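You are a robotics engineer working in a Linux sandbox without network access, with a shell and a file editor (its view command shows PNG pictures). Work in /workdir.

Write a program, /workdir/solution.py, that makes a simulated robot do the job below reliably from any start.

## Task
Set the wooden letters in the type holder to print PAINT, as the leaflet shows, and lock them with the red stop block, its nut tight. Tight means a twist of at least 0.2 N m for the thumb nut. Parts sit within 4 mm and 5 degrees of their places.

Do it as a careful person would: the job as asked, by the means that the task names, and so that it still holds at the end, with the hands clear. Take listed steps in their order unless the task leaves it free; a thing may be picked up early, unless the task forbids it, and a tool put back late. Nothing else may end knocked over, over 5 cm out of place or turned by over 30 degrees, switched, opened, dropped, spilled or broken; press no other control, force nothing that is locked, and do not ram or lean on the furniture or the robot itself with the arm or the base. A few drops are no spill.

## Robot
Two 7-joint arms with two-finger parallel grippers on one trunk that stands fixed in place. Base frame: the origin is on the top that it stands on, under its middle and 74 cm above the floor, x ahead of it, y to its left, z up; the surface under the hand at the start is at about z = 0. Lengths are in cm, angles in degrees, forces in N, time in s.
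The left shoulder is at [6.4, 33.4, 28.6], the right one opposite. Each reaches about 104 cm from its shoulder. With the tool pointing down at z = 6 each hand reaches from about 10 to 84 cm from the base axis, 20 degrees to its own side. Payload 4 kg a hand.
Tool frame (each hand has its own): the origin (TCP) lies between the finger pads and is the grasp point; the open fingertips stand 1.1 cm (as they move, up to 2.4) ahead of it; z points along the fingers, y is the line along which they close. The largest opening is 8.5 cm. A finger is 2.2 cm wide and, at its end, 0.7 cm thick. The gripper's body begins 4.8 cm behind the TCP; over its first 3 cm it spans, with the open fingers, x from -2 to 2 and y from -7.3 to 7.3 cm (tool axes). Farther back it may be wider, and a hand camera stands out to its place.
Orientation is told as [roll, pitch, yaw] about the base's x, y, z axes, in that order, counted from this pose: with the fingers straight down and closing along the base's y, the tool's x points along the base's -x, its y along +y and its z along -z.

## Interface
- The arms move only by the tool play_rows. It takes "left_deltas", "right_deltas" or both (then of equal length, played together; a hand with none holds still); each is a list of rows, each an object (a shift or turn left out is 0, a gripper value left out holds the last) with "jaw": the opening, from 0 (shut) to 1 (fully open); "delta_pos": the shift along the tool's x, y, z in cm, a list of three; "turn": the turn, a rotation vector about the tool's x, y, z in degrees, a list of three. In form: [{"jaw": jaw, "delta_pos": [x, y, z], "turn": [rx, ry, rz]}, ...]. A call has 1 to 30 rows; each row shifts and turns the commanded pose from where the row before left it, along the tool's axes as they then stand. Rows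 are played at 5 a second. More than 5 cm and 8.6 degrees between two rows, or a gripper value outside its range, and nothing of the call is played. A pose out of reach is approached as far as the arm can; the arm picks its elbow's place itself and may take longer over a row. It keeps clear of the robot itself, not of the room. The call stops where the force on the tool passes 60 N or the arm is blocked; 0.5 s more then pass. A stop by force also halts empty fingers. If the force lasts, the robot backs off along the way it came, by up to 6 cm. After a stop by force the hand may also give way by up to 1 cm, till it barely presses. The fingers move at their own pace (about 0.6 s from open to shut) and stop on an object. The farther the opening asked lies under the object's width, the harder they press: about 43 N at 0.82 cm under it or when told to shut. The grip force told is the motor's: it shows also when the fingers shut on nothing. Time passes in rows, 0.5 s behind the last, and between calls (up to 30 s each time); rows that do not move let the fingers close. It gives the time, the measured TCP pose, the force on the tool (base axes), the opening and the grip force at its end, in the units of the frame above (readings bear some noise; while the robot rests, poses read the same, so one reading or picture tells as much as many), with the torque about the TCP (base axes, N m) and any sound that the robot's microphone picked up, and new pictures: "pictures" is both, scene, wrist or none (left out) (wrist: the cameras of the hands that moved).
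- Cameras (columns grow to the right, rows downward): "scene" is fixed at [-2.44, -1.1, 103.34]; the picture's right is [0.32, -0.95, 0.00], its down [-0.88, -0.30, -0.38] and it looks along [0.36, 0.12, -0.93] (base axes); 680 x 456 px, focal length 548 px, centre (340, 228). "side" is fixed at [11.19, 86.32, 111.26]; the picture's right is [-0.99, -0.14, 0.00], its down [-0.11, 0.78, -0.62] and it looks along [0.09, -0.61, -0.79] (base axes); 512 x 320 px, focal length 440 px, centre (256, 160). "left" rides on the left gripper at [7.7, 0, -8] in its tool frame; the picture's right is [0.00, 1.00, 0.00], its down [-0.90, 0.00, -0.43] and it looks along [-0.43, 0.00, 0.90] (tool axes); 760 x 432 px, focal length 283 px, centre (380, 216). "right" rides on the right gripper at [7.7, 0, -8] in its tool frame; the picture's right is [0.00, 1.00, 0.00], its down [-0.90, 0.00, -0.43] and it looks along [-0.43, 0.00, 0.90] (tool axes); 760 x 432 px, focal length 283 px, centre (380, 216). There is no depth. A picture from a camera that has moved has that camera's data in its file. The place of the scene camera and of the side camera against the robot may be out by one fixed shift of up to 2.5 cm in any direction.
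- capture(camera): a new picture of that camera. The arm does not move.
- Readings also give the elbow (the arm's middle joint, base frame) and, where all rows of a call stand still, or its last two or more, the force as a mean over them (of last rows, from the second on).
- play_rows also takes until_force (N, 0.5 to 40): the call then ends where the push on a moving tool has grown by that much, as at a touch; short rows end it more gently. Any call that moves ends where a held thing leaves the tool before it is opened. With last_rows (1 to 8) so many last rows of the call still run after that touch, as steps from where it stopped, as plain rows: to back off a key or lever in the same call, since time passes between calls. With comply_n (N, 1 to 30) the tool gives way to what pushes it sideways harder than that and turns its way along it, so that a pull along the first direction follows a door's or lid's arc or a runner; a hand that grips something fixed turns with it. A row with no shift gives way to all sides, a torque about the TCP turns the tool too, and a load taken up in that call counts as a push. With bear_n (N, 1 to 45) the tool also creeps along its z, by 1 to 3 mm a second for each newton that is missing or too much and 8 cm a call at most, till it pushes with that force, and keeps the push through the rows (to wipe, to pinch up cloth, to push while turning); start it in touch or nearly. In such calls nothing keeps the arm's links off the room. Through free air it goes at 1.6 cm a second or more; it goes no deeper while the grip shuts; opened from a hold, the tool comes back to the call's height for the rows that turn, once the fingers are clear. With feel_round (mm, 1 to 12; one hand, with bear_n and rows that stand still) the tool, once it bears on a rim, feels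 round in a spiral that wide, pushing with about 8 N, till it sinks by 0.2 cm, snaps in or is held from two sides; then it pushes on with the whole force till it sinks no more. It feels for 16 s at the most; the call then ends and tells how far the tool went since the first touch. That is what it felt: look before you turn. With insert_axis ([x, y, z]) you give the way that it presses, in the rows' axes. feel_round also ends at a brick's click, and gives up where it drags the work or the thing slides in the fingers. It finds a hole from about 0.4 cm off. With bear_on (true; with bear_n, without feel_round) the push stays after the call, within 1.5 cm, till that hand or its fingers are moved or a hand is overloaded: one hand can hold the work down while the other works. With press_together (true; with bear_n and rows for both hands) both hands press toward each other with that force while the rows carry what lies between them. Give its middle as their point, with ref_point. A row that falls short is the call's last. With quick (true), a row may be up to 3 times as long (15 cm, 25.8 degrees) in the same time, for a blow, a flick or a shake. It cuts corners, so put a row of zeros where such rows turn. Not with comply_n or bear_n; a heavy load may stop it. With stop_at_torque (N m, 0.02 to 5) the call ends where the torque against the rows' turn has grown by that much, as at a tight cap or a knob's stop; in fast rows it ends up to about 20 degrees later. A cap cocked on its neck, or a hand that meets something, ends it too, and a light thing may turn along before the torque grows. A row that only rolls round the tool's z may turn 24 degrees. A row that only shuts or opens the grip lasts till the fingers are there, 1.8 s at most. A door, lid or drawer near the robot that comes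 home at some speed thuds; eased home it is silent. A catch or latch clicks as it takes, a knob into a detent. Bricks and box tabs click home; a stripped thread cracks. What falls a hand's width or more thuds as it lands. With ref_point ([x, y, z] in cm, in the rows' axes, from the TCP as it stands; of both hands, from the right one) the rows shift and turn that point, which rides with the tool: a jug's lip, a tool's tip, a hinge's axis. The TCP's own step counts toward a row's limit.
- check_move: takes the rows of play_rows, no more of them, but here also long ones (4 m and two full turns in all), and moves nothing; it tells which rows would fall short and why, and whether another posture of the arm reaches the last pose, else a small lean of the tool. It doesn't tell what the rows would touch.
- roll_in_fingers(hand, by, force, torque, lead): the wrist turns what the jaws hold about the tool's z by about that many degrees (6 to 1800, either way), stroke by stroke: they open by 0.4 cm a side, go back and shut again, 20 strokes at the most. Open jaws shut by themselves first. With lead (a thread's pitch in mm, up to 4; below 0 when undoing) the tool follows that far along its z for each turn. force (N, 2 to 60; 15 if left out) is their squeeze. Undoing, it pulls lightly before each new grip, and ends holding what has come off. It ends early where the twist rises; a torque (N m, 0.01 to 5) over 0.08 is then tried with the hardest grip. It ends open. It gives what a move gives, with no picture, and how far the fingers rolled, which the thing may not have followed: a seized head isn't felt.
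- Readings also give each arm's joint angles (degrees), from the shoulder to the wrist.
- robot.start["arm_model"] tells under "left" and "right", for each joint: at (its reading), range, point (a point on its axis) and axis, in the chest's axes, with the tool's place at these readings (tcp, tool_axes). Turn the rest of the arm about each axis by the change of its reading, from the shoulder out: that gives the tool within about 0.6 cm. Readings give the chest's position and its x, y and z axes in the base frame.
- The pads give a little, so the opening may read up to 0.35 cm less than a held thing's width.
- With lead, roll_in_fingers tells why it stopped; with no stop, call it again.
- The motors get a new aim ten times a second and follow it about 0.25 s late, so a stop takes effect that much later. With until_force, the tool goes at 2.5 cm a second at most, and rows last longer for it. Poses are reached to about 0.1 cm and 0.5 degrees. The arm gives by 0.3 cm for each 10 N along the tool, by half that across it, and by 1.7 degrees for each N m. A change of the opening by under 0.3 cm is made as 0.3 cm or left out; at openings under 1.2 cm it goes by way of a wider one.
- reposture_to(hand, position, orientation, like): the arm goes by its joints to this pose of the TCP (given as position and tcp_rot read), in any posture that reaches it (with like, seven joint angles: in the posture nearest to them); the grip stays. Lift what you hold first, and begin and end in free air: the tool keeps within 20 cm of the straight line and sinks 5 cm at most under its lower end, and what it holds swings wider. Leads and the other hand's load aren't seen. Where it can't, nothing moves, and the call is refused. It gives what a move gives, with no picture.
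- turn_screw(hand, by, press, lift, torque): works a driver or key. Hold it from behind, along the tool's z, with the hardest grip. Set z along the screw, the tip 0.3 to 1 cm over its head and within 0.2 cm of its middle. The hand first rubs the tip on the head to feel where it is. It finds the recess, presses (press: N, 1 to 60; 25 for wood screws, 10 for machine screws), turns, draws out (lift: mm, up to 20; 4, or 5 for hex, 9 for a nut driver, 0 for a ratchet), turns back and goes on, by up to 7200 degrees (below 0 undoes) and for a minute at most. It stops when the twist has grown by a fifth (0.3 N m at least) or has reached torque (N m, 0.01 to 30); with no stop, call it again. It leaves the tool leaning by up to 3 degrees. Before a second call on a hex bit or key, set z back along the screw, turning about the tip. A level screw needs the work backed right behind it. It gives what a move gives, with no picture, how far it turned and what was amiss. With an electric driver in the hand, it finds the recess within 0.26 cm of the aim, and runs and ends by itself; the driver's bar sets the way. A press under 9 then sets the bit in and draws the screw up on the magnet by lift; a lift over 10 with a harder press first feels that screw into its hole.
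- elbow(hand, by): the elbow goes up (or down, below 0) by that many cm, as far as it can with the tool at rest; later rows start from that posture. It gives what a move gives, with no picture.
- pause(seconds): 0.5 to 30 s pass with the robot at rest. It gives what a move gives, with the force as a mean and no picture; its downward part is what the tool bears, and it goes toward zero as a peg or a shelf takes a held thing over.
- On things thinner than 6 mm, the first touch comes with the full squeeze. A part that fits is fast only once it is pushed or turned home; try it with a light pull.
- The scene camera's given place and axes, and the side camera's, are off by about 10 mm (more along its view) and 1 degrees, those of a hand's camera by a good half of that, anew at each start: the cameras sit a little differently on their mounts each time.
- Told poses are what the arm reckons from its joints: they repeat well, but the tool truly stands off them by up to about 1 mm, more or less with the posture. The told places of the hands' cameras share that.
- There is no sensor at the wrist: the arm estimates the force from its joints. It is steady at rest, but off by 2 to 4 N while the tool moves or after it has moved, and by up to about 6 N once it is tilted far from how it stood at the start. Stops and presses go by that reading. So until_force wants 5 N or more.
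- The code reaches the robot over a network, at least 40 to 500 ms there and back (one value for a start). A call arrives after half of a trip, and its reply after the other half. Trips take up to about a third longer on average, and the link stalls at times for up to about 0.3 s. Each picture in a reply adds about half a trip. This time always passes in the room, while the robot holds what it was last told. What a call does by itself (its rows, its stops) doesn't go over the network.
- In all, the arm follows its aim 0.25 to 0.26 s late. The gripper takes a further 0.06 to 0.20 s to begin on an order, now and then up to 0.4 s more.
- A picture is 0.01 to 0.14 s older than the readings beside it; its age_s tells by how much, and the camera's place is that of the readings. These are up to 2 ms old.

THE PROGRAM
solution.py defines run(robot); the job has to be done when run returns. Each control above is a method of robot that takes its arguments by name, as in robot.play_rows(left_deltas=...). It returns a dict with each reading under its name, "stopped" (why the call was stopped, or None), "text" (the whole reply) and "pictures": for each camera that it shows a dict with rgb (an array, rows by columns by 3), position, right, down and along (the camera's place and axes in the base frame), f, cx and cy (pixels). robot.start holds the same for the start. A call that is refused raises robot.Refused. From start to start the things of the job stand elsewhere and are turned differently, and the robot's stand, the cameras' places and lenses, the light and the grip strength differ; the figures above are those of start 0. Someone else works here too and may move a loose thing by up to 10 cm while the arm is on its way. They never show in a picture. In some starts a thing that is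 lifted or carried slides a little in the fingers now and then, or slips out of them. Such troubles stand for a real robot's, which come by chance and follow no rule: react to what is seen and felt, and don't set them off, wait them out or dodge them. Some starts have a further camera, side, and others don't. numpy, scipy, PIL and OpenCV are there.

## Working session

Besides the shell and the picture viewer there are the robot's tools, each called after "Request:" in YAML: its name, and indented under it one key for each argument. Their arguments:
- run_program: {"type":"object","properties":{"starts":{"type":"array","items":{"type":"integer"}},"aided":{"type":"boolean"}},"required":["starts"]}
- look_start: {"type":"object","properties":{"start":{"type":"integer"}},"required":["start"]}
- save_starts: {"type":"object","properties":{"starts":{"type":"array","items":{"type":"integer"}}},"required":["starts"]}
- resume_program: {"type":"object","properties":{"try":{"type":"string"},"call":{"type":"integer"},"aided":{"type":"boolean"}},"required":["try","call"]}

Start 0 reads:
t: 0.0
left_position: [43.43, 38.3, 27.56]
left_tcp_rot: [0.1, -0.1, 0.0]
left_wrist_force: [0.0, 0.0, 0.0]
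left_wrist_torque: [0.0, 0.0, 0.0]
left_gripper_width: 8.53
left_grasp_force: 0.1
left_joint angles: [42.3, 18.6, 66.8, 101.1, -17.9, 72.1, -150.9]
left_elbow: [17.0, 24.31, 68.31]
right_position: [45.83, -3.9, 24.89]
right_tcp_rot: [0.1, 0.0, 0.0]
right_wrist_force: [0.0, 0.0, 0.0]
right_wrist_torque: [0.0, 0.0, 0.0]
right_gripper_width: 8.53
right_grasp_force: 0.1
right_joint angles: [25.3, 28.9, -17.2, 80.6, 8.6, 71.8, 136.9]
right_elbow: [24.51, -24.9, 65.51]
chest position: [-0.01, -0.0, 28.59]
chest axes: [[1.0, 0.0004, 0.0], [-0.0004, 1.0, 0.0], [0.0, 0.0, 1.0]]
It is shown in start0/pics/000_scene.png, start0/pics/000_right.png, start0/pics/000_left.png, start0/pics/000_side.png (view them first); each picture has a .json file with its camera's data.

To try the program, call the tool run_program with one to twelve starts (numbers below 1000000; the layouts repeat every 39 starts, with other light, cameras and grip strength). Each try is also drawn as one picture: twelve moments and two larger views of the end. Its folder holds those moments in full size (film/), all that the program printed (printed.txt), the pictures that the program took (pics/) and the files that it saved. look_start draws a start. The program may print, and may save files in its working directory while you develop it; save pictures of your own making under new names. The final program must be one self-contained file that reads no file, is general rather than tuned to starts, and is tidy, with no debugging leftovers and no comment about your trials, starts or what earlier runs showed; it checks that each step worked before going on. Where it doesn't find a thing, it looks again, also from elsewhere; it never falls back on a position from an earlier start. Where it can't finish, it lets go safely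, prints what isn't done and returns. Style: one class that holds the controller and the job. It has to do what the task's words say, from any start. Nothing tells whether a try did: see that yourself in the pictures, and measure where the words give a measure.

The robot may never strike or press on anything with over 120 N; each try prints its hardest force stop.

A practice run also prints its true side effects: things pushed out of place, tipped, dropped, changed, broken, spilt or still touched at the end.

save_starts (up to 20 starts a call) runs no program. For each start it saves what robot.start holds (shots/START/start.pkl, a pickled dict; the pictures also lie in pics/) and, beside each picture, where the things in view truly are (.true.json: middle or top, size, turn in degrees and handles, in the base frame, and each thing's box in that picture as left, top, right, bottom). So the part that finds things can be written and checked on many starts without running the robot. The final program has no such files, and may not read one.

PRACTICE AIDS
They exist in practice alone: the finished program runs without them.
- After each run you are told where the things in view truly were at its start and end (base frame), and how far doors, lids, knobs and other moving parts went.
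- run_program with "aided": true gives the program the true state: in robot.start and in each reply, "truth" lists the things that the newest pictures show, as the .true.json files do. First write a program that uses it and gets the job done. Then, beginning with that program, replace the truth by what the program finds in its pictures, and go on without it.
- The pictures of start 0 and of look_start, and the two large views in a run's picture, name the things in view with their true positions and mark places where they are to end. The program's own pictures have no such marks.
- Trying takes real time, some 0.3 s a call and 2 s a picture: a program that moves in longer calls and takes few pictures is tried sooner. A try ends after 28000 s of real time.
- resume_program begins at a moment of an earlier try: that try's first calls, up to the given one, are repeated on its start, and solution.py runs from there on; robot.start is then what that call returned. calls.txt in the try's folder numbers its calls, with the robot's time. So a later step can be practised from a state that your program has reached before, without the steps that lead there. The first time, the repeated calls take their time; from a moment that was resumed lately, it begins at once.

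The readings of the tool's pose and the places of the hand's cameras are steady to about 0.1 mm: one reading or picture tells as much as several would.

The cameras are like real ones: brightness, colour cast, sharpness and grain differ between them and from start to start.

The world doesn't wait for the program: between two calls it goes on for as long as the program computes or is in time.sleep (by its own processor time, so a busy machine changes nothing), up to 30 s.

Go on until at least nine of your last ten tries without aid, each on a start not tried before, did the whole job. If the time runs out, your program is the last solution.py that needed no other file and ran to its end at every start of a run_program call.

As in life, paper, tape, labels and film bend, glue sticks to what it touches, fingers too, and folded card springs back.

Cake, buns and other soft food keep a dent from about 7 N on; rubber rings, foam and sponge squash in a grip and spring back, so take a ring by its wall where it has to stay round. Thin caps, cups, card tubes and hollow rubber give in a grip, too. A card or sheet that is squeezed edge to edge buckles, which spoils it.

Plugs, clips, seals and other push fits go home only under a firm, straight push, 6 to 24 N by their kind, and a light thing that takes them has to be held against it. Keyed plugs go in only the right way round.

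```bash
cd /workdir; ls -laR . | head -50; cat start0/pics/*.json; nproc; free -g; python3 -c "import cv2, scipy, numpy; print(cv2.__version__, scipy.__version__, numpy.__version__)"
```

```text
.:
total 16
drwxr-xr-x  4 agent agent 4096 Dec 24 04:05 .
drwxr-xr-x 22 root  root  4096 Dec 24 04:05 ..
drwxr-xr-x  2 agent agent 4096 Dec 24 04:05 pics
drwxr-xr-x  3 agent agent 4096 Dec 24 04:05 start0

./pics:
total 8
drwxr-xr-x 2 agent agent 4096 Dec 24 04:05 .
drwxr-xr-x 4 agent agent 4096 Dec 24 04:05 ..

./start0:
total 12
drwxr-xr-x 3 agent agent 4096 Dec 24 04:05 .
drwxr-xr-x 4 agent agent 4096 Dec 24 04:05 ..
drwxr-xr-x 2 agent agent 4096 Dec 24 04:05 pics

./start0/pics:
total 1724
drwxr-xr-x 2 agent agent   4096 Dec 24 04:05 .
drwxr-xr-x 3 agent agent   4096 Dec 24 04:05 ..
-rw-r--r-- 1 agent agent    190 Jan  1  1970 000_left.json
-rw-r--r-- 1 agent agent 452324 Jan  1  1970 000_left.png
-rw-r--r-- 1 agent agent    192 Jan  1  1970 000_right.json
-rw-r--r-- 1 agent agent 518808 Jan  1  1970 000_right.png
-rw-r--r-- 1 agent agent    194 Jan  1  1970 000_scene.json
-rw-r--r-- 1 agent agent 514942 Jan  1  1970 000_scene.png
-rw-r--r-- 1 agent agent    197 Jan  1  1970 000_side.json
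-rw-r--r-- 1 agent agent 246066 Jan  1  1970 000_side.png
{"position": [35.75, 38.33, 35.55], "right": [0.0017, 1.0, 0.0029], "down": [0.9019, -0.0027, 0.432], "along": [0.432, 0.0019, -0.9019], "f": 283.0, "cx": 380.0, "cy": 216.0, "age_s": 0.033}{"position": [38.08, -3.94, 32.82], "right": [0.0013, 1.0, 0.0027], "down": [0.9025, -0.0024, 0.4307], "along": [0.4307, 0.0019, -0.9025], "f": 283.0, "cx": 380.0, "cy": 216.0, "age_s": 0.041}{"position": [-2.44, -1.1, 103.34], "right": [0.319, -0.9478, 0.0], "down": [-0.8777, -0.2954, -0.3773], "along": [0.3576, 0.1204, -0.9261], "f": 548.1, "cx": 340.0, "cy": 228.0, "age_s": 0.032}{"position": [11.19, 86.32, 111.26], "right": [-0.9903, -0.1389, 0.0], "down": [-0.1093, 0.7797, -0.6166], "along": [0.0856, -0.6106, -0.7873], "f": 439.6, "cx": 256.0, "cy": 160.0, "age_s": 0.043}2
               total        used        free      shared  buff/cache   available
Mem:               3           0           3           0           0           3
Swap:              0           0           0
4.12.0 1.16.1 2.3.5
```

View /workdir/start0/pics/000_scene.png

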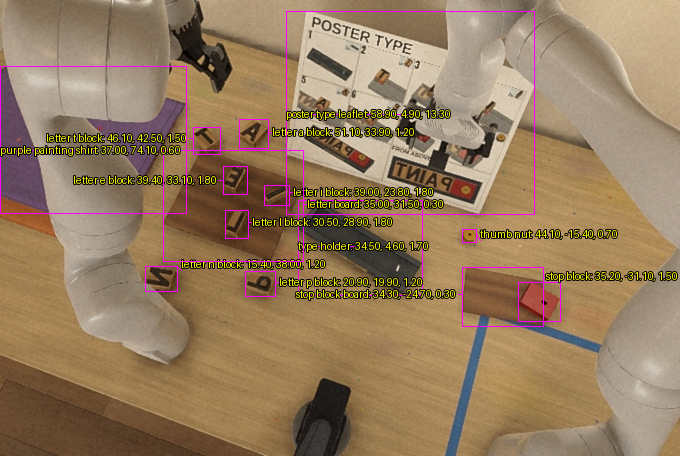

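View /workdir/start0/pics/000_right.png

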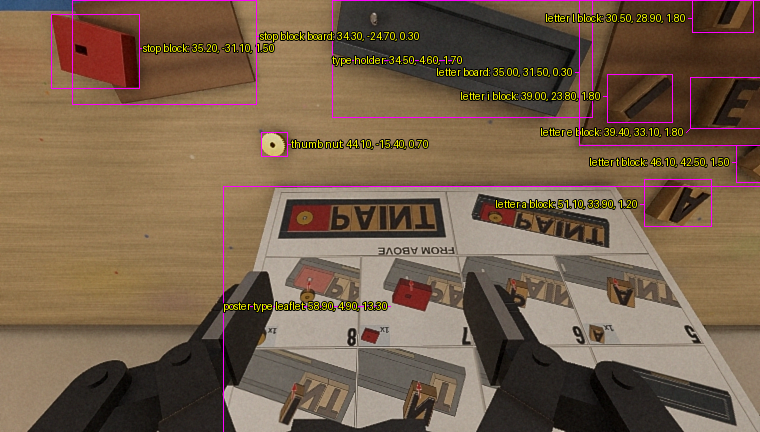

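View /workdir/start0/pics/000_left.png

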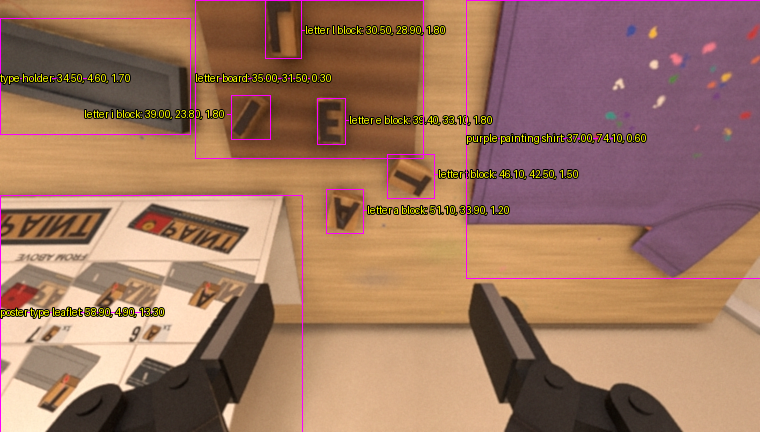

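View /workdir/start0/pics/000_side.png

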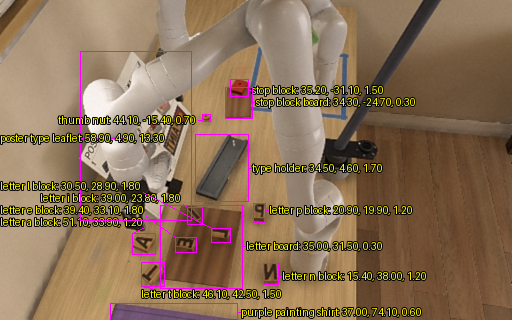

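Request:
save_starts:
  starts: [0,1,2,3,4,5,6,7,8,9,10,11,12,13,14,15,16,17,18,19]

```text
shots/0: start.pkl, pics/000_scene.true.json, pics/000_right.true.json, pics/000_left.true.json, pics/000_side.true.json
shots/1: start.pkl, pics/000_scene.true.json, pics/000_right.true.json, pics/000_left.true.json, pics/000_side.true.json
shots/2: start.pkl, pics/000_scene.true.json, pics/000_right.true.json, pics/000_left.true.json, pics/000_side.true.json
shots/3: start.pkl, pics/000_scene.true.json, pics/000_right.true.json, pics/000_left.true.json, pics/000_side.true.json
shots/4: start.pkl, pics/000_scene.true.json, pics/000_right.true.json, pics/000_left.true.json, pics/000_side.true.json
shots/5: start.pkl, pics/000_scene.true.json, pics/000_right.true.json, pics/000_left.true.json, pics/000_side.true.json
shots/6: start.pkl, pics/000_scene.true.json, pics/000_right.true.json, pics/000_left.true.json, pics/000_side.true.json
shots/7: start.pkl, pics/000_scene.true.json, pics/000_right.true.json, pics/000_left.true.json, pics/000_side.true.json
shots/8: start.pkl, pics/000_scene.true.json, pics/000_right.true.json, pics/000_left.true.json, pics/000_side.true.json
shots/9: start.pkl, pics/000_scene.true.json, pics/000_right.true.json, pics/000_left.true.json, pics/000_side.true.json
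shots/10: start.pkl, pics/000_scene.true.json, pics/000_right.true.json, pics/000_left.true.json, pics/000_side.true.json
shots/11: start.pkl, pics/000_scene.true.json, pics/000_right.true.json, pics/000_left.true.json, pics/000_side.true.json
shots/12: start.pkl, pics/000_scene.true.json, pics/000_right.true.json, pics/000_left.true.json, pics/000_side.true.json
shots/13: start.pkl, pics/000_scene.true.json, pics/000_right.true.json, pics/000_left.true.json, pics/000_side.true.json
shots/14: start.pkl, pics/000_scene.true.json, pics/000_right.true.json, pics/000_left.true.json, pics/000_side.true.json
shots/15: start.pkl, pics/000_scene.true.json, pics/000_right.true.json, pics/000_left.true.json, pics/000_side.true.json
shots/16: start.pkl, pics/000_scene.true.json, pics/000_right.true.json, pics/000_left.true.json, pics/000_side.true.json
shots/17: start.pkl, pics/000_scene.true.json, pics/000_right.true.json, pics/000_left.true.json, pics/000_side.true.json
shots/18: start.pkl, pics/000_scene.true.json, pics/000_right.true.json, pics/000_left.true.json, pics/000_side.true.json
shots/19: start.pkl, pics/000_scene.true.json, pics/000_right.true.json, pics/000_left.true.json, pics/000_side.true.json
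```

Request:
save_starts:
  starts: [20,21,22,23,24,25,26,27,28,29,30,31,32,33,34,35,36,37,38]

```text
shots/20: start.pkl, pics/000_scene.true.json, pics/000_right.true.json, pics/000_left.true.json, pics/000_side.true.json
shots/21: start.pkl, pics/000_scene.true.json, pics/000_right.true.json, pics/000_left.true.json, pics/000_side.true.json
shots/22: start.pkl, pics/000_scene.true.json, pics/000_right.true.json, pics/000_left.true.json, pics/000_side.true.json
shots/23: start.pkl, pics/000_scene.true.json, pics/000_right.true.json, pics/000_left.true.json, pics/000_side.true.json
shots/24: start.pkl, pics/000_scene.true.json, pics/000_right.true.json, pics/000_left.true.json, pics/000_side.true.json
shots/25: start.pkl, pics/000_scene.true.json, pics/000_right.true.json, pics/000_left.true.json, pics/000_side.true.json
shots/26: start.pkl, pics/000_scene.true.json, pics/000_right.true.json, pics/000_left.true.json, pics/000_side.true.json
shots/27: start.pkl, pics/000_scene.true.json, pics/000_right.true.json, pics/000_left.true.json, pics/000_side.true.json
shots/28: start.pkl, pics/000_scene.true.json, pics/000_right.true.json, pics/000_left.true.json, pics/000_side.true.json
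shots/29: start.pkl, pics/000_scene.true.json, pics/000_right.true.json, pics/000_left.true.json, pics/000_side.true.json
shots/30: start.pkl, pics/000_scene.true.json, pics/000_right.true.json, pics/000_left.true.json, pics/000_side.true.json
shots/31: start.pkl, pics/000_scene.true.json, pics/000_right.true.json, pics/000_left.true.json, pics/000_side.true.json
shots/32: start.pkl, pics/000_scene.true.json, pics/000_right.true.json, pics/000_left.true.json, pics/000_side.true.json
shots/33: start.pkl, pics/000_scene.true.json, pics/000_right.true.json, pics/000_left.true.json, pics/000_side.true.json
shots/34: start.pkl, pics/000_scene.true.json, pics/000_right.true.json, pics/000_left.true.json, pics/000_side.true.json
shots/35: start.pkl, pics/000_scene.true.json, pics/000_right.true.json, pics/000_left.true.json, pics/000_side.true.json
shots/36: start.pkl, pics/000_scene.true.json, pics/000_right.true.json, pics/000_left.true.json, pics/000_side.true.json
shots/37: start.pkl, pics/000_scene.true.json, pics/000_right.true.json, pics/000_left.true.json, pics/000_side.true.json
shots/38: start.pkl, pics/000_scene.true.json, pics/000_right.true.json, pics/000_left.true.json, pics/000_side.true.json
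```

```bash
cd /workdir; ls shots/0 shots/0/pics; cat shots/0/pics/000_scene.true.json; echo; python3 -c "
import pickle
d=pickle.load(open('shots/0/start.pkl','rb'))
for k,v in d.items():
    if k!='pictures': print(k,':',v)
for k,v in d['pictures'].items(): print(k,{a:(b if a!='rgb' else b.shape) for a,b in v.items()})
"
```

```text
shots/0:
pics
start.pkl

shots/0/pics:
000_left.json
000_left.png
000_left.true.json
000_right.json
000_right.png
000_right.true.json
000_scene.json
000_scene.png
000_scene.true.json
000_side.json
000_side.png
000_side.true.json
{"time_s": 0.0, "things": [{"name": "type holder", "centre": [34.5, 4.6, 1.7], "size": [24.4, 7.2, 3.4], "yaw": -104.0, "tilt": 0, "foot_top_z": [0.0, 3.4], "box": [298, 200, 422, 295]}, {"name": "letter t block", "centre": [46.1, 42.5, 1.5], "size": [3.4, 4.8, 2.3], "yaw": -28.0, "tilt": 8, "foot_top_z": [0.0, 3.0], "box": [193, 127, 220, 154]}, {"name": "letter n block", "centre": [15.4, 38.0, 1.2], "size": [3.7, 4.8, 2.3], "yaw": -170.0, "tilt": 0, "foot_top_z": [0.0, 2.3], "box": [145, 266, 177, 291]}, {"name": "letter i block", "centre": [39.0, 23.8, 1.8], "size": [1.5, 4.8, 2.3], "yaw": 49.0, "tilt": 0, "foot_top_z": [0.6, 2.9], "box": [264, 185, 289, 205]}, {"name": "letter a block", "centre": [51.1, 33.9, 1.2], "size": [4.0, 4.8, 2.3], "yaw": -105.0, "tilt": 0, "foot_top_z": [0.0, 2.3], "box": [239, 119, 268, 148]}, {"name": "letter p block", "centre": [20.9, 19.9, 1.2], "size": [3.2, 4.8, 2.3], "yaw": -178.0, "tilt": 0, "foot_top_z": [0.0, 2.3], "box": [245, 271, 275, 296]}, {"name": "stop block", "centre": [35.2, -31.1, 1.5], "size": [6.0, 4.8, 1.8], "yaw": -105.0, "tilt": 0, "foot_top_z": [0.6, 2.4], "box": [518, 282, 560, 321]}, {"name": "thumb nut", "centre": [44.1, -15.4, 0.7], "size": [2.6, 2.6, 1.4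], "yaw": -163.0, "tilt": 0, "foot_top_z": [0.0, 1.4], "box": [462, 229, 476, 242]}, {"name": "poster type leaflet", "centre": [58.9, 4.9, 13.3], "size": [42.0, 19.3, 26.5], "yaw": -89.0, "tilt": 0, "foot_top_z": [0.0, 26.5], "box": [286, 11, 534, 214]}, {"name": "letter e block", "centre": [39.4, 33.1, 1.8], "size": [2.9, 4.8, 2.3], "yaw": -93.0, "tilt": 0, "foot_top_z": [0.6, 2.9], "box": [223, 166, 247, 194]}, {"name": "letter board", "centre": [35.0, 31.5, 0.3], "size": [23.0, 18.0, 0.6], "yaw": -90.0, "tilt": 0, "foot_top_z": [0.0, 0.6], "box": [163, 150, 303, 261]}, {"name": "letter l block", "centre": [30.5, 28.9, 1.8], "size": [2.6, 4.8, 2.3], "yaw": -92.0, "tilt": 0, "foot_top_z": [0.6, 2.9], "box": [225, 210, 248, 238]}, {"name": "stop block board", "centre": [34.3, -24.7, 0.3], "size": [15.0, 9.0, 0.6], "yaw": -81.0, "tilt": 0, "foot_top_z": [0.0, 0.6], "box": [462, 267, 543, 326]}, {"name": "purple painting shirt", "centre": [37.0, 74.1, 0.6], "corners": [[11.8, 85.5, 0.8], [20.3, 51.0, 0.8], [53.6, 51.0, 0.3], [62.1, 85.5, 0.3]], "top_z": 1.4, "own_corners": [[20.3, 51.0, 0.8], [53.6, 51.0, 0.3], [62.1, 85.5, 0.3], [11.8, 85.5, 0.8]], "lies_open": 1.0, "neck": [37.0, 94.4, 0.6], "box": [0, 66, 186, 213]}]}
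stopped : None
text : t: 0.0
left_position: [43.43, 38.3, 27.56]
left_tcp_rot: [0.1, -0.1, 0.0]
left_wrist_force: [0.0, 0.0, 0.0]
left_wrist_torque: [0.0, 0.0, 0.0]
left_gripper_width: 8.53
left_grasp_force: 0.1
left_joint angles: [42.3, 18.6, 66.8, 101.1, -17.9, 72.1, -150.9]
left_elbow: [17.0, 24.31, 68.31]
right_position: [45.83, -3.9, 24.89]
right_tcp_rot: [0.1, 0.0, 0.0]
right_wrist_force: [0.0, 0.0, 0.0]
right_wrist_torque: [0.0, 0.0, 0.0]
right_gripper_width: 8.53
right_grasp_force: 0.1
right_joint angles: [25.3, 28.9, -17.2, 80.6, 8.6, 71.8, 136.9]
right_elbow: [24.51, -24.9, 65.51]
chest position: [-0.01, -0.0, 28.59]
chest axes: [[1.0, 0.0004, 0.0], [-0.0004, 1.0, 0.0], [0.0, 0.0, 1.0]]
t : 0.0
left_position : [43.43, 38.3, 27.56]
left_tcp_rot : [0.1, -0.1, 0.0]
left_wrist_force : [0.0, 0.0, 0.0]
left_wrist_torque : [0.0, 0.0, 0.0]
left_gripper_width : 8.53
left_grasp_force : 0.1
left_joint angles : [42.3, 18.6, 66.8, 101.1, -17.9, 72.1, -150.9]
left_elbow : [17.0, 24.31, 68.31]
right_position : [45.83, -3.9, 24.89]
right_tcp_rot : [0.1, 0.0, 0.0]
right_wrist_force : [0.0, 0.0, 0.0]
right_wrist_torque : [0.0, 0.0, 0.0]
right_gripper_width : 8.53
right_grasp_force : 0.1
right_joint angles : [25.3, 28.9, -17.2, 80.6, 8.6, 71.8, 136.9]
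right_elbow : [24.51, -24.9, 65.51]
chest position : [-0.01, -0.0, 28.59]
chest axes : [[1.0, 0.0004, 0.0], [-0.0004, 1.0, 0.0], [0.0, 0.0, 1.0]]
arm_model : {'left': {'at': [42.29, 18.6, 66.81, 101.08, -17.86, 72.07, -150.94], 'range': [[-175.0, 175.0], [-126.0, 126.0], [-175.0, 175.0], [2.0, 145.0], [-175.0, 175.0], [-117.0, 117.0], [-175.0, 175.0]], 'point': [[6.0, 33.0, -12.83], [6.36, 33.4, 0.0], [11.75, 29.35, 19.94], [16.96, 24.28, 39.69], [34.56, 33.35, 33.14], [43.38, 38.23, 29.91], [43.42, 38.25, 13.16]], 'axis': [[0.0, 0.0, -1.0], [0.6729, 0.7397, 0.0], [0.236, -0.2146, 0.9478], [-0.3795, 0.8775, 0.2932], [0.8326, 0.4621, -0.3053], [-0.4849, 0.8746, 0.0012], [0.0017, 0.0023, -1.0]], 'slides': [False, False, False, False, False, False, False], 'tcp': [43.44, 38.29, -1.04], 'tool_axes': [[-1.0, 0.0009, -0.0017], [0.0009, 1.0, 0.0023], [0.0017, 0.0023, -1.0]]}, 'right': {'at': [25.27, 28.85, -17.19, 80.56, 8.57, 71.8, 136.85], 'range': [[-175.0, 175.0], [-126.0, 126.0], [-175.0, 175.0], [2.0, 145.0], [-175.0, 175.0], [-117.0, 117.0], [-175.0, 175.0]], 'point': [[6.0, -33.0, -12.83], [6.23, -33.49, 0.0], [15.68, -29.73, 18.43], [24.45, -24.92, 36.95], [38.5, -10.89, 30.55], [45.84, -4.0, 27.26], [45.83, -3.95, 10.51]], 'axis': [[0.0, 0.0, 1.0], [-0.4268, 0.9043, 0.0], [-0.4364, -0.206, -0.8759], [-0.6419, 0.7534, 0.1426], [-0.6936, -0.6498, 0.3111], [-0.6834, 0.73, 0.0011], [-0.0003, -0.0017, 1.0]], 'slides': [False, False, False, False, False, False, False], 'tcp': [45.83, -3.93, -3.69], 'tool_axes': [[-1.0, 0.0006, -0.0003], [0.0006, 1.0, 0.0017], [0.0003, 0.0017, -1.0]]}}
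scene {'position': array([ -2.44,  -1.1 , 103.34]), 'right': array([ 0.319 , -0.9478,  0.    ]), 'down': array([-0.8777, -0.2954, -0.3773]), 'along': array([ 0.3576,  0.1204, -0.9261]), 'f': 548.1, 'cx': 340.0, 'cy': 228.0, 'age_s': 0.032, 'rgb': (456, 680, 3)}
right {'position': array([38.08, -3.94, 32.82]), 'right': array([0.0013, 1.    , 0.0027]), 'down': array([ 0.9025, -0.0024,  0.4307]), 'along': array([ 0.4307,  0.0019, -0.9025]), 'f': 283.0, 'cx': 380.0, 'cy': 216.0, 'age_s': 0.041, 'rgb': (432, 760, 3)}
left {'position': array([35.75, 38.33, 35.55]), 'right': array([0.0017, 1.    , 0.0029]), 'down': array([ 0.9019, -0.0027,  0.432 ]), 'along': array([ 0.432 ,  0.0019, -0.9019]), 'f': 283.0, 'cx': 380.0, 'cy': 216.0, 'age_s': 0.033, 'rgb': (432, 760, 3)}
side {'position': array([ 11.19,  86.32, 111.26]), 'right': array([-0.9903, -0.1389,  0.    ]), 'down': array([-0.1093,  0.7797, -0.6166]), 'along': array([ 0.0856, -0.6106, -0.7873]), 'f': 439.6, 'cx': 256.0, 'cy': 160.0, 'age_s': 0.043, 'rgb': (320, 512, 3)}
```

```bash
cd /workdir; mkdir -p dev tmp; cat > dev/sheet.py <<'E'
import pickle,numpy as np,cv2,sys
for g in range(0,39,6):
    ims=[]
    for s in range(g,g+6):
        if s<39:
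            d=pickle.load(open(f'shots/{s}/start.pkl','rb'))
            im=d['pictures']['scene']['rgb'][:,:,::-1].copy()
            cv2.putText(im,str(s),(5,25),0,0.9,(0,255,255),2)
        else: im=np.zeros((456,680,3),np.uint8)
        ims.append(im)
    cv2.imwrite(f'tmp/sheet{g}.png',np.vstack([np.hstack(ims[i:i+2]) for i in (0,2,4)]))
E
python3 dev/sheet.py
python3 - <<'E'
import json,glob,pickle
for s in range(39):
    T={}
    for f in glob.glob(f'/workdir/shots/{s}/pics/*.true.json'):
        for t in json.load(open(f))['things']: T[t['name']]=t
    d=pickle.load(open(f'/workdir/shots/{s}/start.pkl','rb'))
    print('---',s,list(d['pictures']),d['left_position'],d['right_position'],d['chest position'],d['pictures']['scene']['position'],d['pictures']['scene']['f'],d['pictures']['left']['f'],d['pictures']['right']['f'])
    if s<8:
      for n,t in T.items(): print('   ',n,t['centre'],t.get('size'),t.get('yaw'),t.get('tilt'))
E
```

```text
--- 0 ['scene', 'right', 'left', 'side'] [43.43, 38.3, 27.56] [45.83, -3.9, 24.89] [-0.01, -0.0, 28.59] [ -2.44  -1.1  103.34] 548.1 283.0 283.0
    type holder [34.5, 4.6, 1.7] [24.4, 7.2, 3.4] -104.0 0
    letter t block [46.1, 42.5, 1.5] [3.4, 4.8, 2.3] -28.0 8
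    letter n block [15.4, 38.0, 1.2] [3.7, 4.8, 2.3] -170.0 0
    letter i block [39.0, 23.8, 1.8] [1.5, 4.8, 2.3] 49.0 0
    letter a block [51.1, 33.9, 1.2] [4.0, 4.8, 2.3] -105.0 0
    letter p block [20.9, 19.9, 1.2] [3.2, 4.8, 2.3] -178.0 0
    stop block [35.2, -31.1, 1.5] [6.0, 4.8, 1.8] -105.0 0
    thumb nut [44.1, -15.4, 0.7] [2.6, 2.6, 1.4] -163.0 0
    poster type leaflet [58.9, 4.9, 13.3] [42.0, 19.3, 26.5] -89.0 0
    letter e block [39.4, 33.1, 1.8] [2.9, 4.8, 2.3] -93.0 0
    letter board [35.0, 31.5, 0.3] [23.0, 18.0, 0.6] -90.0 0
    letter l block [30.5, 28.9, 1.8] [2.6, 4.8, 2.3] -92.0 0
    stop block board [34.3, -24.7, 0.3] [15.0, 9.0, 0.6] -81.0 0
    purple painting shirt [37.0, 74.1, 0.6] None None None
--- 1 ['scene', 'right', 'left', 'side'] [44.59, 11.42, 28.92] [49.29, -22.95, 25.4] [-0.01, 0.01, 28.58] [ 21.39  -7.55 106.78] 429.3 283.0 283.0
    type holder [32.5, -7.1, 1.7] [24.4, 7.2, 3.4] -83.0 0
    letter t block [46.5, 36.4, 1.2] [3.4, 4.8, 2.3] -152.0 0
    letter n block [17.4, 2.9, 1.2] [3.7, 4.8, 2.3] 43.0 0
    letter i block [29.9, 38.0, 1.2] [1.5, 4.8, 2.3] 148.0 0
    letter a block [35.0, 31.0, 1.8] [4.0, 4.8, 2.3] 66.0 0
    letter p block [42.0, -6.6, 1.2] [3.2, 4.8, 2.3] -92.0 0
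    stop block [42.6, -31.3, 1.2] [6.0, 4.8, 1.8] -64.0 6
    thumb nut [15.8, -23.0, 0.7] [2.6, 2.6, 1.4] -158.0 0
    poster type leaflet [58.9, -5.5, 13.3] [42.0, 19.3, 26.5] -89.0 0
    letter e block [40.0, 21.5, 1.8] [2.9, 4.8, 2.3] -95.0 0
    letter l block [30.9, 17.6, 1.8] [2.6, 4.8, 2.3] -94.0 0
    letter board [35.5, 20.1, 0.3] [23.0, 18.0, 0.6] -92.0 0
    stop block board [35.1, -35.1, 0.3] [15.0, 9.0, 0.6] -94.0 0
--- 2 ['scene', 'right', 'left', 'side'] [48.75, 23.99, 26.23] [43.17, -16.02, 31.56] [0.0, -0.0, 28.58] [-16.    -4.24 138.61] 626.4 283.0 283.0
    type holder [32.9, -6.5, 1.7] [24.4, 7.2, 3.4] -73.0 0
    letter t block [31.2, 29.6, 1.8] [3.4, 4.8, 2.3] 69.0 0
    letter n block [23.5, 37.4, 1.2] [3.7, 4.8, 2.3] 125.0 0
    letter i block [45.0, 10.4, 1.6] [1.5, 4.8, 2.3] 57.0 11
    letter a block [24.0, 13.7, 1.5] [4.0, 4.8, 2.3] 16.0 8
    letter p block [47.4, 1.8, 1.2] [3.2, 4.8, 2.3] -36.0 0
    stop block [40.5, -44.7, 0.9] [6.0, 4.8, 1.8] -138.0 0
    thumb nut [45.3, -20.3, 0.7] [2.6, 2.6, 1.4] 94.0 0
    letter e block [39.4, 23.1, 1.8] [2.9, 4.8, 2.3] -93.0 0
    letter board [35.0, 21.5, 0.3] [23.0, 18.0, 0.6] -90.0 0
    poster type leaflet [61.5, -8.3, 13.3] [42.0, 19.3, 26.5] -89.0 0
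    letter l block [30.5, 18.9, 1.8] [2.6, 4.8, 2.3] -92.0 0
    stop block board [35.0, -32.5, 0.3] [15.0, 9.0, 0.6] -90.0 0
--- 3 ['scene', 'right', 'left', 'side'] [43.92, 13.66, 29.67] [46.32, -28.41, 27.09] [0.02, -0.01, 28.58] [ -6.01 -31.11 104.29] 458.0 283.0 283.0
    type holder [23.6, -2.1, 1.7] [24.4, 7.2, 3.4] -105.0 0
    letter t block [4.5, 17.9, 1.2] [3.4, 4.8, 2.3] 164.0 0
    letter n block [46.5, 37.6, 1.2] [3.7, 4.8, 2.3] 155.0 0
    letter i block [40.7, 30.9, 1.2] [1.5, 4.8, 2.3] 115.0 0
    letter a block [6.6, -8.0, 1.2] [4.0, 4.8, 2.3] -59.0 0
    letter p block [20.5, 36.0, 1.8] [3.2, 4.8, 2.3] -169.0 0
    stop block [33.4, -39.3, 0.9] [6.0, 4.8, 1.8] 7.0 0
    thumb nut [13.3, -15.1, 0.7] [2.6, 2.6, 1.4] -130.0 0
    poster type leaflet [49.8, 0.4, 13.3] [42.0, 19.3, 26.5] -92.0 0
    stop block board [24.8, -25.1, 0.3] [15.0, 9.0, 0.6] -78.0 0
    letter e block [29.4, 28.1, 1.8] [2.9, 4.8, 2.3] -93.0 0
    letter board [25.0, 26.5, 0.3] [23.0, 18.0, 0.6] -90.0 0
    letter l block [20.5, 23.9, 1.8] [2.6, 4.8, 2.3] -92.0 0
--- 4 ['scene', 'right', 'left', 'side'] [44.54, 11.5, 33.38] [49.65, -22.24, 28.63] [-0.0, -0.0, 28.58] [-17.47 -13.84 131.74] 626.4 283.0 283.0
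    type holder [31.6, -6.1, 1.7] [24.4, 7.2, 3.4] -82.0 0
    letter t block [15.9, 21.8, 1.2] [3.4, 4.8, 2.3] -113.0 0
    letter n block [50.8, 35.3, 1.2] [3.7, 4.8, 2.3] -128.0 0
    letter i block [32.6, 12.5, 1.8] [1.5, 4.8, 2.3] -48.0 0
    letter a block [18.9, -7.9, 1.2] [4.0, 4.8, 2.3] 79.0 0
    letter p block [16.4, 9.7, 1.2] [3.2, 4.8, 2.3] -120.0 0
    stop block [35.9, -30.0, 1.5] [6.0, 4.8, 1.8] -95.0 0
    thumb nut [39.7, -9.6, 0.7] [2.6, 2.6, 1.4] 180.0 0
    poster type leaflet [52.8, -8.7, 13.3] [42.0, 19.3, 26.5] -89.0 0
    letter e block [35.0, 23.9, 1.8] [2.9, 4.8, 2.3] -94.0 0
    stop block board [30.4, -33.0, 0.3] [15.0, 9.0, 0.6] -111.0 0
    letter board [30.5, 22.4, 0.3] [23.0, 18.0, 0.6] -91.0 0
    letter l block [26.0, 19.9, 1.8] [2.6, 4.8, 2.3] -93.0 0
--- 5 ['scene', 'right', 'left', 'side'] [47.9, 58.15, 24.35] [45.74, -4.51, 25.36] [-0.0, -0.0, 28.58] [ -7.51  12.66 112.03] 626.4 283.0 283.0
    type holder [22.5, -3.1, 1.7] [24.4, 7.2, 3.4] -74.0 0
    letter t block [25.4, 43.1, 1.2] [3.4, 4.8, 2.3] 3.0 0
    letter n block [35.3, 37.9, 1.6] [3.7, 4.8, 2.3] -36.0 9
    letter i block [19.0, 40.2, 0.8] [1.5, 4.8, 2.3] -145.0 90
    letter a block [27.7, 19.8, 1.8] [4.0, 4.8, 2.3] -7.0 0
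    letter p block [9.5, 12.1, 1.2] [3.2, 4.8, 2.3] 14.0 0
    stop block [35.1, 7.2, 0.9] [6.0, 4.8, 1.8] -96.0 0
    thumb nut [23.5, -43.1, 0.7] [2.6, 2.6, 1.4] 128.0 0
    poster type leaflet [51.4, -0.5, 13.3] [42.0, 19.3, 26.5] -91.0 0
    purple painting shirt [27.0, 69.1, 0.6] None None None
    orange painting shirt [23.0, 69.1, 0.2] None None None
    stop block board [25.3, -26.5, 0.3] [15.0, 9.0, 0.6] -92.0 0
    letter e block [29.4, 28.1, 1.8] [2.9, 4.8, 2.3] -93.0 0
    letter l block [20.5, 23.9, 1.8] [2.6, 4.8, 2.3] -92.0 0
    letter board [25.0, 26.5, 0.3] [23.0, 18.0, 0.6] -90.0 0
--- 6 ['scene', 'right', 'left', 'side'] [37.32, -4.91, 34.23] [47.82, -51.89, 24.92] [-0.01, 0.01, 28.56] [-22.12 -21.56 141.46] 626.4 283.0 283.0
    type holder [25.0, -6.5, 1.7] [24.4, 7.2, 3.4] -90.0 0
    letter t block [32.0, 12.8, 1.8] [3.4, 4.8, 2.3] 123.0 0
    letter n block [34.6, -11.0, 1.2] [3.7, 4.8, 2.3] -92.0 0
    letter i block [25.9, 36.5, 1.2] [1.5, 4.8, 2.3] 165.0 0
    letter a block [14.2, -13.5, 1.2] [4.0, 4.8, 2.3] 129.0 0
    letter p block [40.2, 28.8, 1.2] [3.2, 4.8, 2.3] 66.0 0
    stop block [34.3, -25.4, 0.9] [6.0, 4.8, 1.8] -94.0 0
    thumb nut [21.6, -23.1, 1.3] [2.6, 2.6, 1.4] -178.0 0
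    poster type leaflet [50.3, -5.0, 13.3] [42.0, 19.3, 26.5] -93.0 0
    stop block board [24.4, -29.7, 0.3] [15.0, 9.0, 0.6] -85.0 0
    letter e block [29.4, 23.1, 1.8] [2.9, 4.8, 2.3] -93.0 0
    letter l block [20.5, 18.9, 1.8] [2.6, 4.8, 2.3] -92.0 0
    letter board [25.0, 21.5, 0.3] [23.0, 18.0, 0.6] -90.0 0
--- 7 ['scene', 'right', 'left', 'side'] [44.87, 9.98, 27.69] [45.17, -30.18, 29.3] [-0.01, 0.0, 28.59] [ -1.51   4.5  101.53] 517.4 283.0 283.0
    type holder [35.3, -4.9, 1.7] [24.4, 7.2, 3.4] -89.0 0
    letter t block [23.1, 16.6, 1.5] [3.4, 4.8, 2.3] 52.0 7
    letter n block [19.9, 8.8, 1.2] [3.7, 4.8, 2.3] 41.0 0
    letter i block [31.4, 24.1, 1.8] [1.5, 4.8, 2.3] 176.0 0
    letter a block [17.7, 0.0, 1.2] [4.0, 4.8, 2.3] 145.0 0
    letter p block [52.2, 33.3, 1.2] [3.2, 4.8, 2.3] -102.0 0
    stop block [23.8, -29.2, 0.9] [6.0, 4.8, 1.8] 48.0 0
    thumb nut [24.9, -19.7, 0.7] [2.6, 2.6, 1.4] 70.0 0
    poster type leaflet [57.7, -5.6, 13.3] [42.0, 19.3, 26.5] -86.0 0
    letter e block [39.0, 22.3, 1.8] [2.9, 4.8, 2.3] -96.0 0
    stop block board [36.4, -33.1, 0.3] [15.0, 9.0, 0.6] -74.0 0
    letter l block [29.9, 18.5, 1.8] [2.6, 4.8, 2.3] -95.0 0
    letter board [34.5, 20.9, 0.3] [23.0, 18.0, 0.6] -93.0 0
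--- 8 ['scene', 'right', 'left', 'side'] [41.82, 19.09, 29.4] [50.07, -21.06, 26.61] [-0.0, -0.0, 28.58] [  7.54 -10.92  98.98] 576.9 283.0 283.0
--- 9 ['scene', 'right', 'left', 'side'] [37.59, -2.95, 25.23] [39.67, -37.17, 30.7] [0.01, -0.0, 28.59] [ -5.12  -0.39 103.44] 523.5 283.0 283.0
--- 10 ['scene', 'right', 'left', 'side'] [44.61, 11.1, 24.05] [44.62, -31.04, 32.63] [0.01, -0.0, 28.57] [ 11.53 -10.69  97.21] 421.4 283.0 283.0
--- 11 ['scene', 'right', 'left', 'side'] [42.69, 42.96, 31.99] [37.57, 1.97, 30.61] [-0.01, 0.02, 28.58] [-0.12 12.11 97.86] 626.4 283.0 283.0
--- 12 ['scene', 'right', 'left', 'side'] [37.47, -2.79, 27.11] [41.3, -47.17, 28.89] [0.01, -0.01, 28.58] [-12.33 -14.63 103.49] 560.9 283.0 283.0
--- 13 ['scene', 'right', 'left', 'side'] [44.57, 44.2, 26.32] [37.56, -1.25, 31.96] [-0.01, 0.0, 28.57] [ -5.53  -5.06 103.84] 602.1 283.0 283.0
--- 14 ['scene', 'right', 'left', 'side'] [38.89, 24.55, 29.66] [45.26, -8.38, 30.2] [-0.01, 0.0, 28.57] [ 29.67  -9.57 144.42] 527.0 283.0 283.0
--- 15 ['scene', 'right', 'left', 'side'] [45.85, 3.22, 24.98] [52.96, -42.26, 25.88] [-0.01, 0.01, 28.59] [-12.33 -14.96  98.77] 626.4 283.0 283.0
--- 16 ['scene', 'right', 'left', 'side'] [48.56, 39.7, 30.03] [37.41, -3.14, 33.45] [0.0, -0.01, 28.59] [ 6.6  -5.92 98.09] 431.9 283.0 283.0
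--- 17 ['scene', 'right', 'left', 'side'] [42.86, 45.0, 26.38] [37.49, -2.03, 29.73] [-0.0, -0.0, 28.6] [ 4.51  6.83 94.08] 464.6 283.0 283.0
--- 18 ['scene', 'right', 'left', 'side'] [44.03, 13.29, 26.87] [41.2, -20.41, 34.57] [0.02, 0.0, 28.58] [-5.93  2.39 97.82] 471.6 283.0 283.0
--- 19 ['scene', 'right', 'left', 'side'] [43.15, 15.94, 30.94] [49.57, -22.38, 29.96] [0.01, -0.01, 28.56] [ 7.24  6.2  99.35] 533.7 283.0 283.0
--- 20 ['scene', 'right', 'left', 'side'] [39.52, 23.61, 32.65] [42.87, -16.68, 30.47] [-0.02, -0.01, 28.59] [-4.62 -9.19 98.66] 403.9 283.0 283.0
--- 21 ['scene', 'right', 'left', 'side'] [45.24, 61.55, 25.96] [36.36, -25.7, 24.4] [0.0, -0.01, 28.59] [ 23.14  80.77 146.57] 626.4 283.0 283.0
--- 22 ['scene', 'right', 'left', 'side'] [54.28, 2.49, 28.55] [43.78, -38.63, 25.2] [-0.02, -0.02, 28.58] [ 15.    24.92 131.43] 626.4 283.0 283.0
--- 23 ['scene', 'right', 'left', 'side'] [46.85, 27.56, 26.78] [41.86, -19.01, 33.03] [-0.01, -0.01, 28.57] [-7.8  -7.45 96.66] 569.2 283.0 283.0
--- 24 ['scene', 'right', 'left', 'side'] [45.17, 8.75, 31.83] [36.24, -28.3, 33.62] [-0.01, 0.0, 28.58] [  3.25  -3.17 110.58] 581.0 283.0 283.0
--- 25 ['scene', 'right', 'left', 'side'] [41.58, 19.69, 28.03] [42.59, -17.26, 33.09] [-0.0, 0.01, 28.57] [  4.85  -3.11 105.46] 597.0 283.0 283.0
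--- 26 ['scene', 'right', 'left', 'side'] [41.4, 20.11, 31.68] [44.08, -13.0, 32.85] [-0.02, 0.01, 28.59] [ -2.16  -3.41 105.07] 602.3 283.0 283.0
--- 27 ['scene', 'right', 'left', 'side'] [44.75, 10.49, 28.62] [46.98, -27.34, 34.0] [0.0, -0.02, 28.59] [  1.83   5.56 102.45] 482.8 283.0 283.0
--- 28 ['scene', 'right', 'left', 'side'] [41.23, 20.37, 34.25] [43.68, -14.04, 33.94] [-0.0, 0.0, 28.6] [-4.02 10.89 94.31] 548.4 283.0 283.0
--- 29 ['scene', 'right', 'left', 'side'] [37.61, 0.86, 25.25] [46.08, -43.66, 29.39] [-0.0, 0.0, 28.59] [ -7.41   8.4  104.26] 415.5 283.0 283.0
--- 30 ['scene', 'right', 'left', 'side'] [59.99, 0.46, 24.01] [55.81, -39.3, 24.22] [0.0, -0.01, 28.58] [ 42.54   4.56 138.89] 626.4 283.0 283.0
--- 31 ['scene', 'right', 'left', 'side'] [43.47, 15.0, 26.19] [41.88, -18.89, 33.52] [-0.03, 0.0, 28.57] [ -4.97  -1.57 101.87] 539.0 283.0 283.0
--- 32 ['scene', 'right', 'left', 'side'] [43.29, 15.67, 26.09] [50.3, -20.55, 28.29] [-0.0, 0.01, 28.56] [ 0.9  13.19 91.68] 553.5 283.0 283.0
--- 33 ['scene', 'right', 'left', 'side'] [43.8, 13.98, 27.13] [43.39, -15.02, 33.21] [0.0, 0.0, 28.57] [  4.64   1.85 103.49] 471.5 283.0 283.0
--- 34 ['scene', 'right', 'left', 'side'] [43.21, 32.99, 28.21] [44.16, -12.66, 33.84] [0.01, 0.01, 28.59] [13.88 -4.8  99.97] 440.4 283.0 283.0
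--- 35 ['scene', 'right', 'left', 'side'] [45.17, 30.14, 34.49] [43.63, -14.62, 34.92] [0.01, -0.01, 28.58] [-10.38   5.76  94.53] 465.2 283.0 283.0
--- 36 ['scene', 'right', 'left', 'side'] [48.21, 25.03, 32.48] [49.4, -22.75, 31.21] [0.02, 0.01, 28.57] [12.58 -4.11 96.19] 378.4 283.0 283.0
--- 37 ['scene', 'right', 'left', 'side'] [44.3, 12.26, 32.27] [46.08, -28.9, 32.42] [-0.02, -0.01, 28.58] [  8.77 -24.68  98.86] 406.5 283.0 283.0
--- 38 ['scene', 'right', 'left', 'side'] [50.05, 21.18, 30.49] [42.13, -18.45, 33.45] [0.0, 0.0, 28.59] [  3.03  -3.38 101.19] 534.2 283.0 283.0
```

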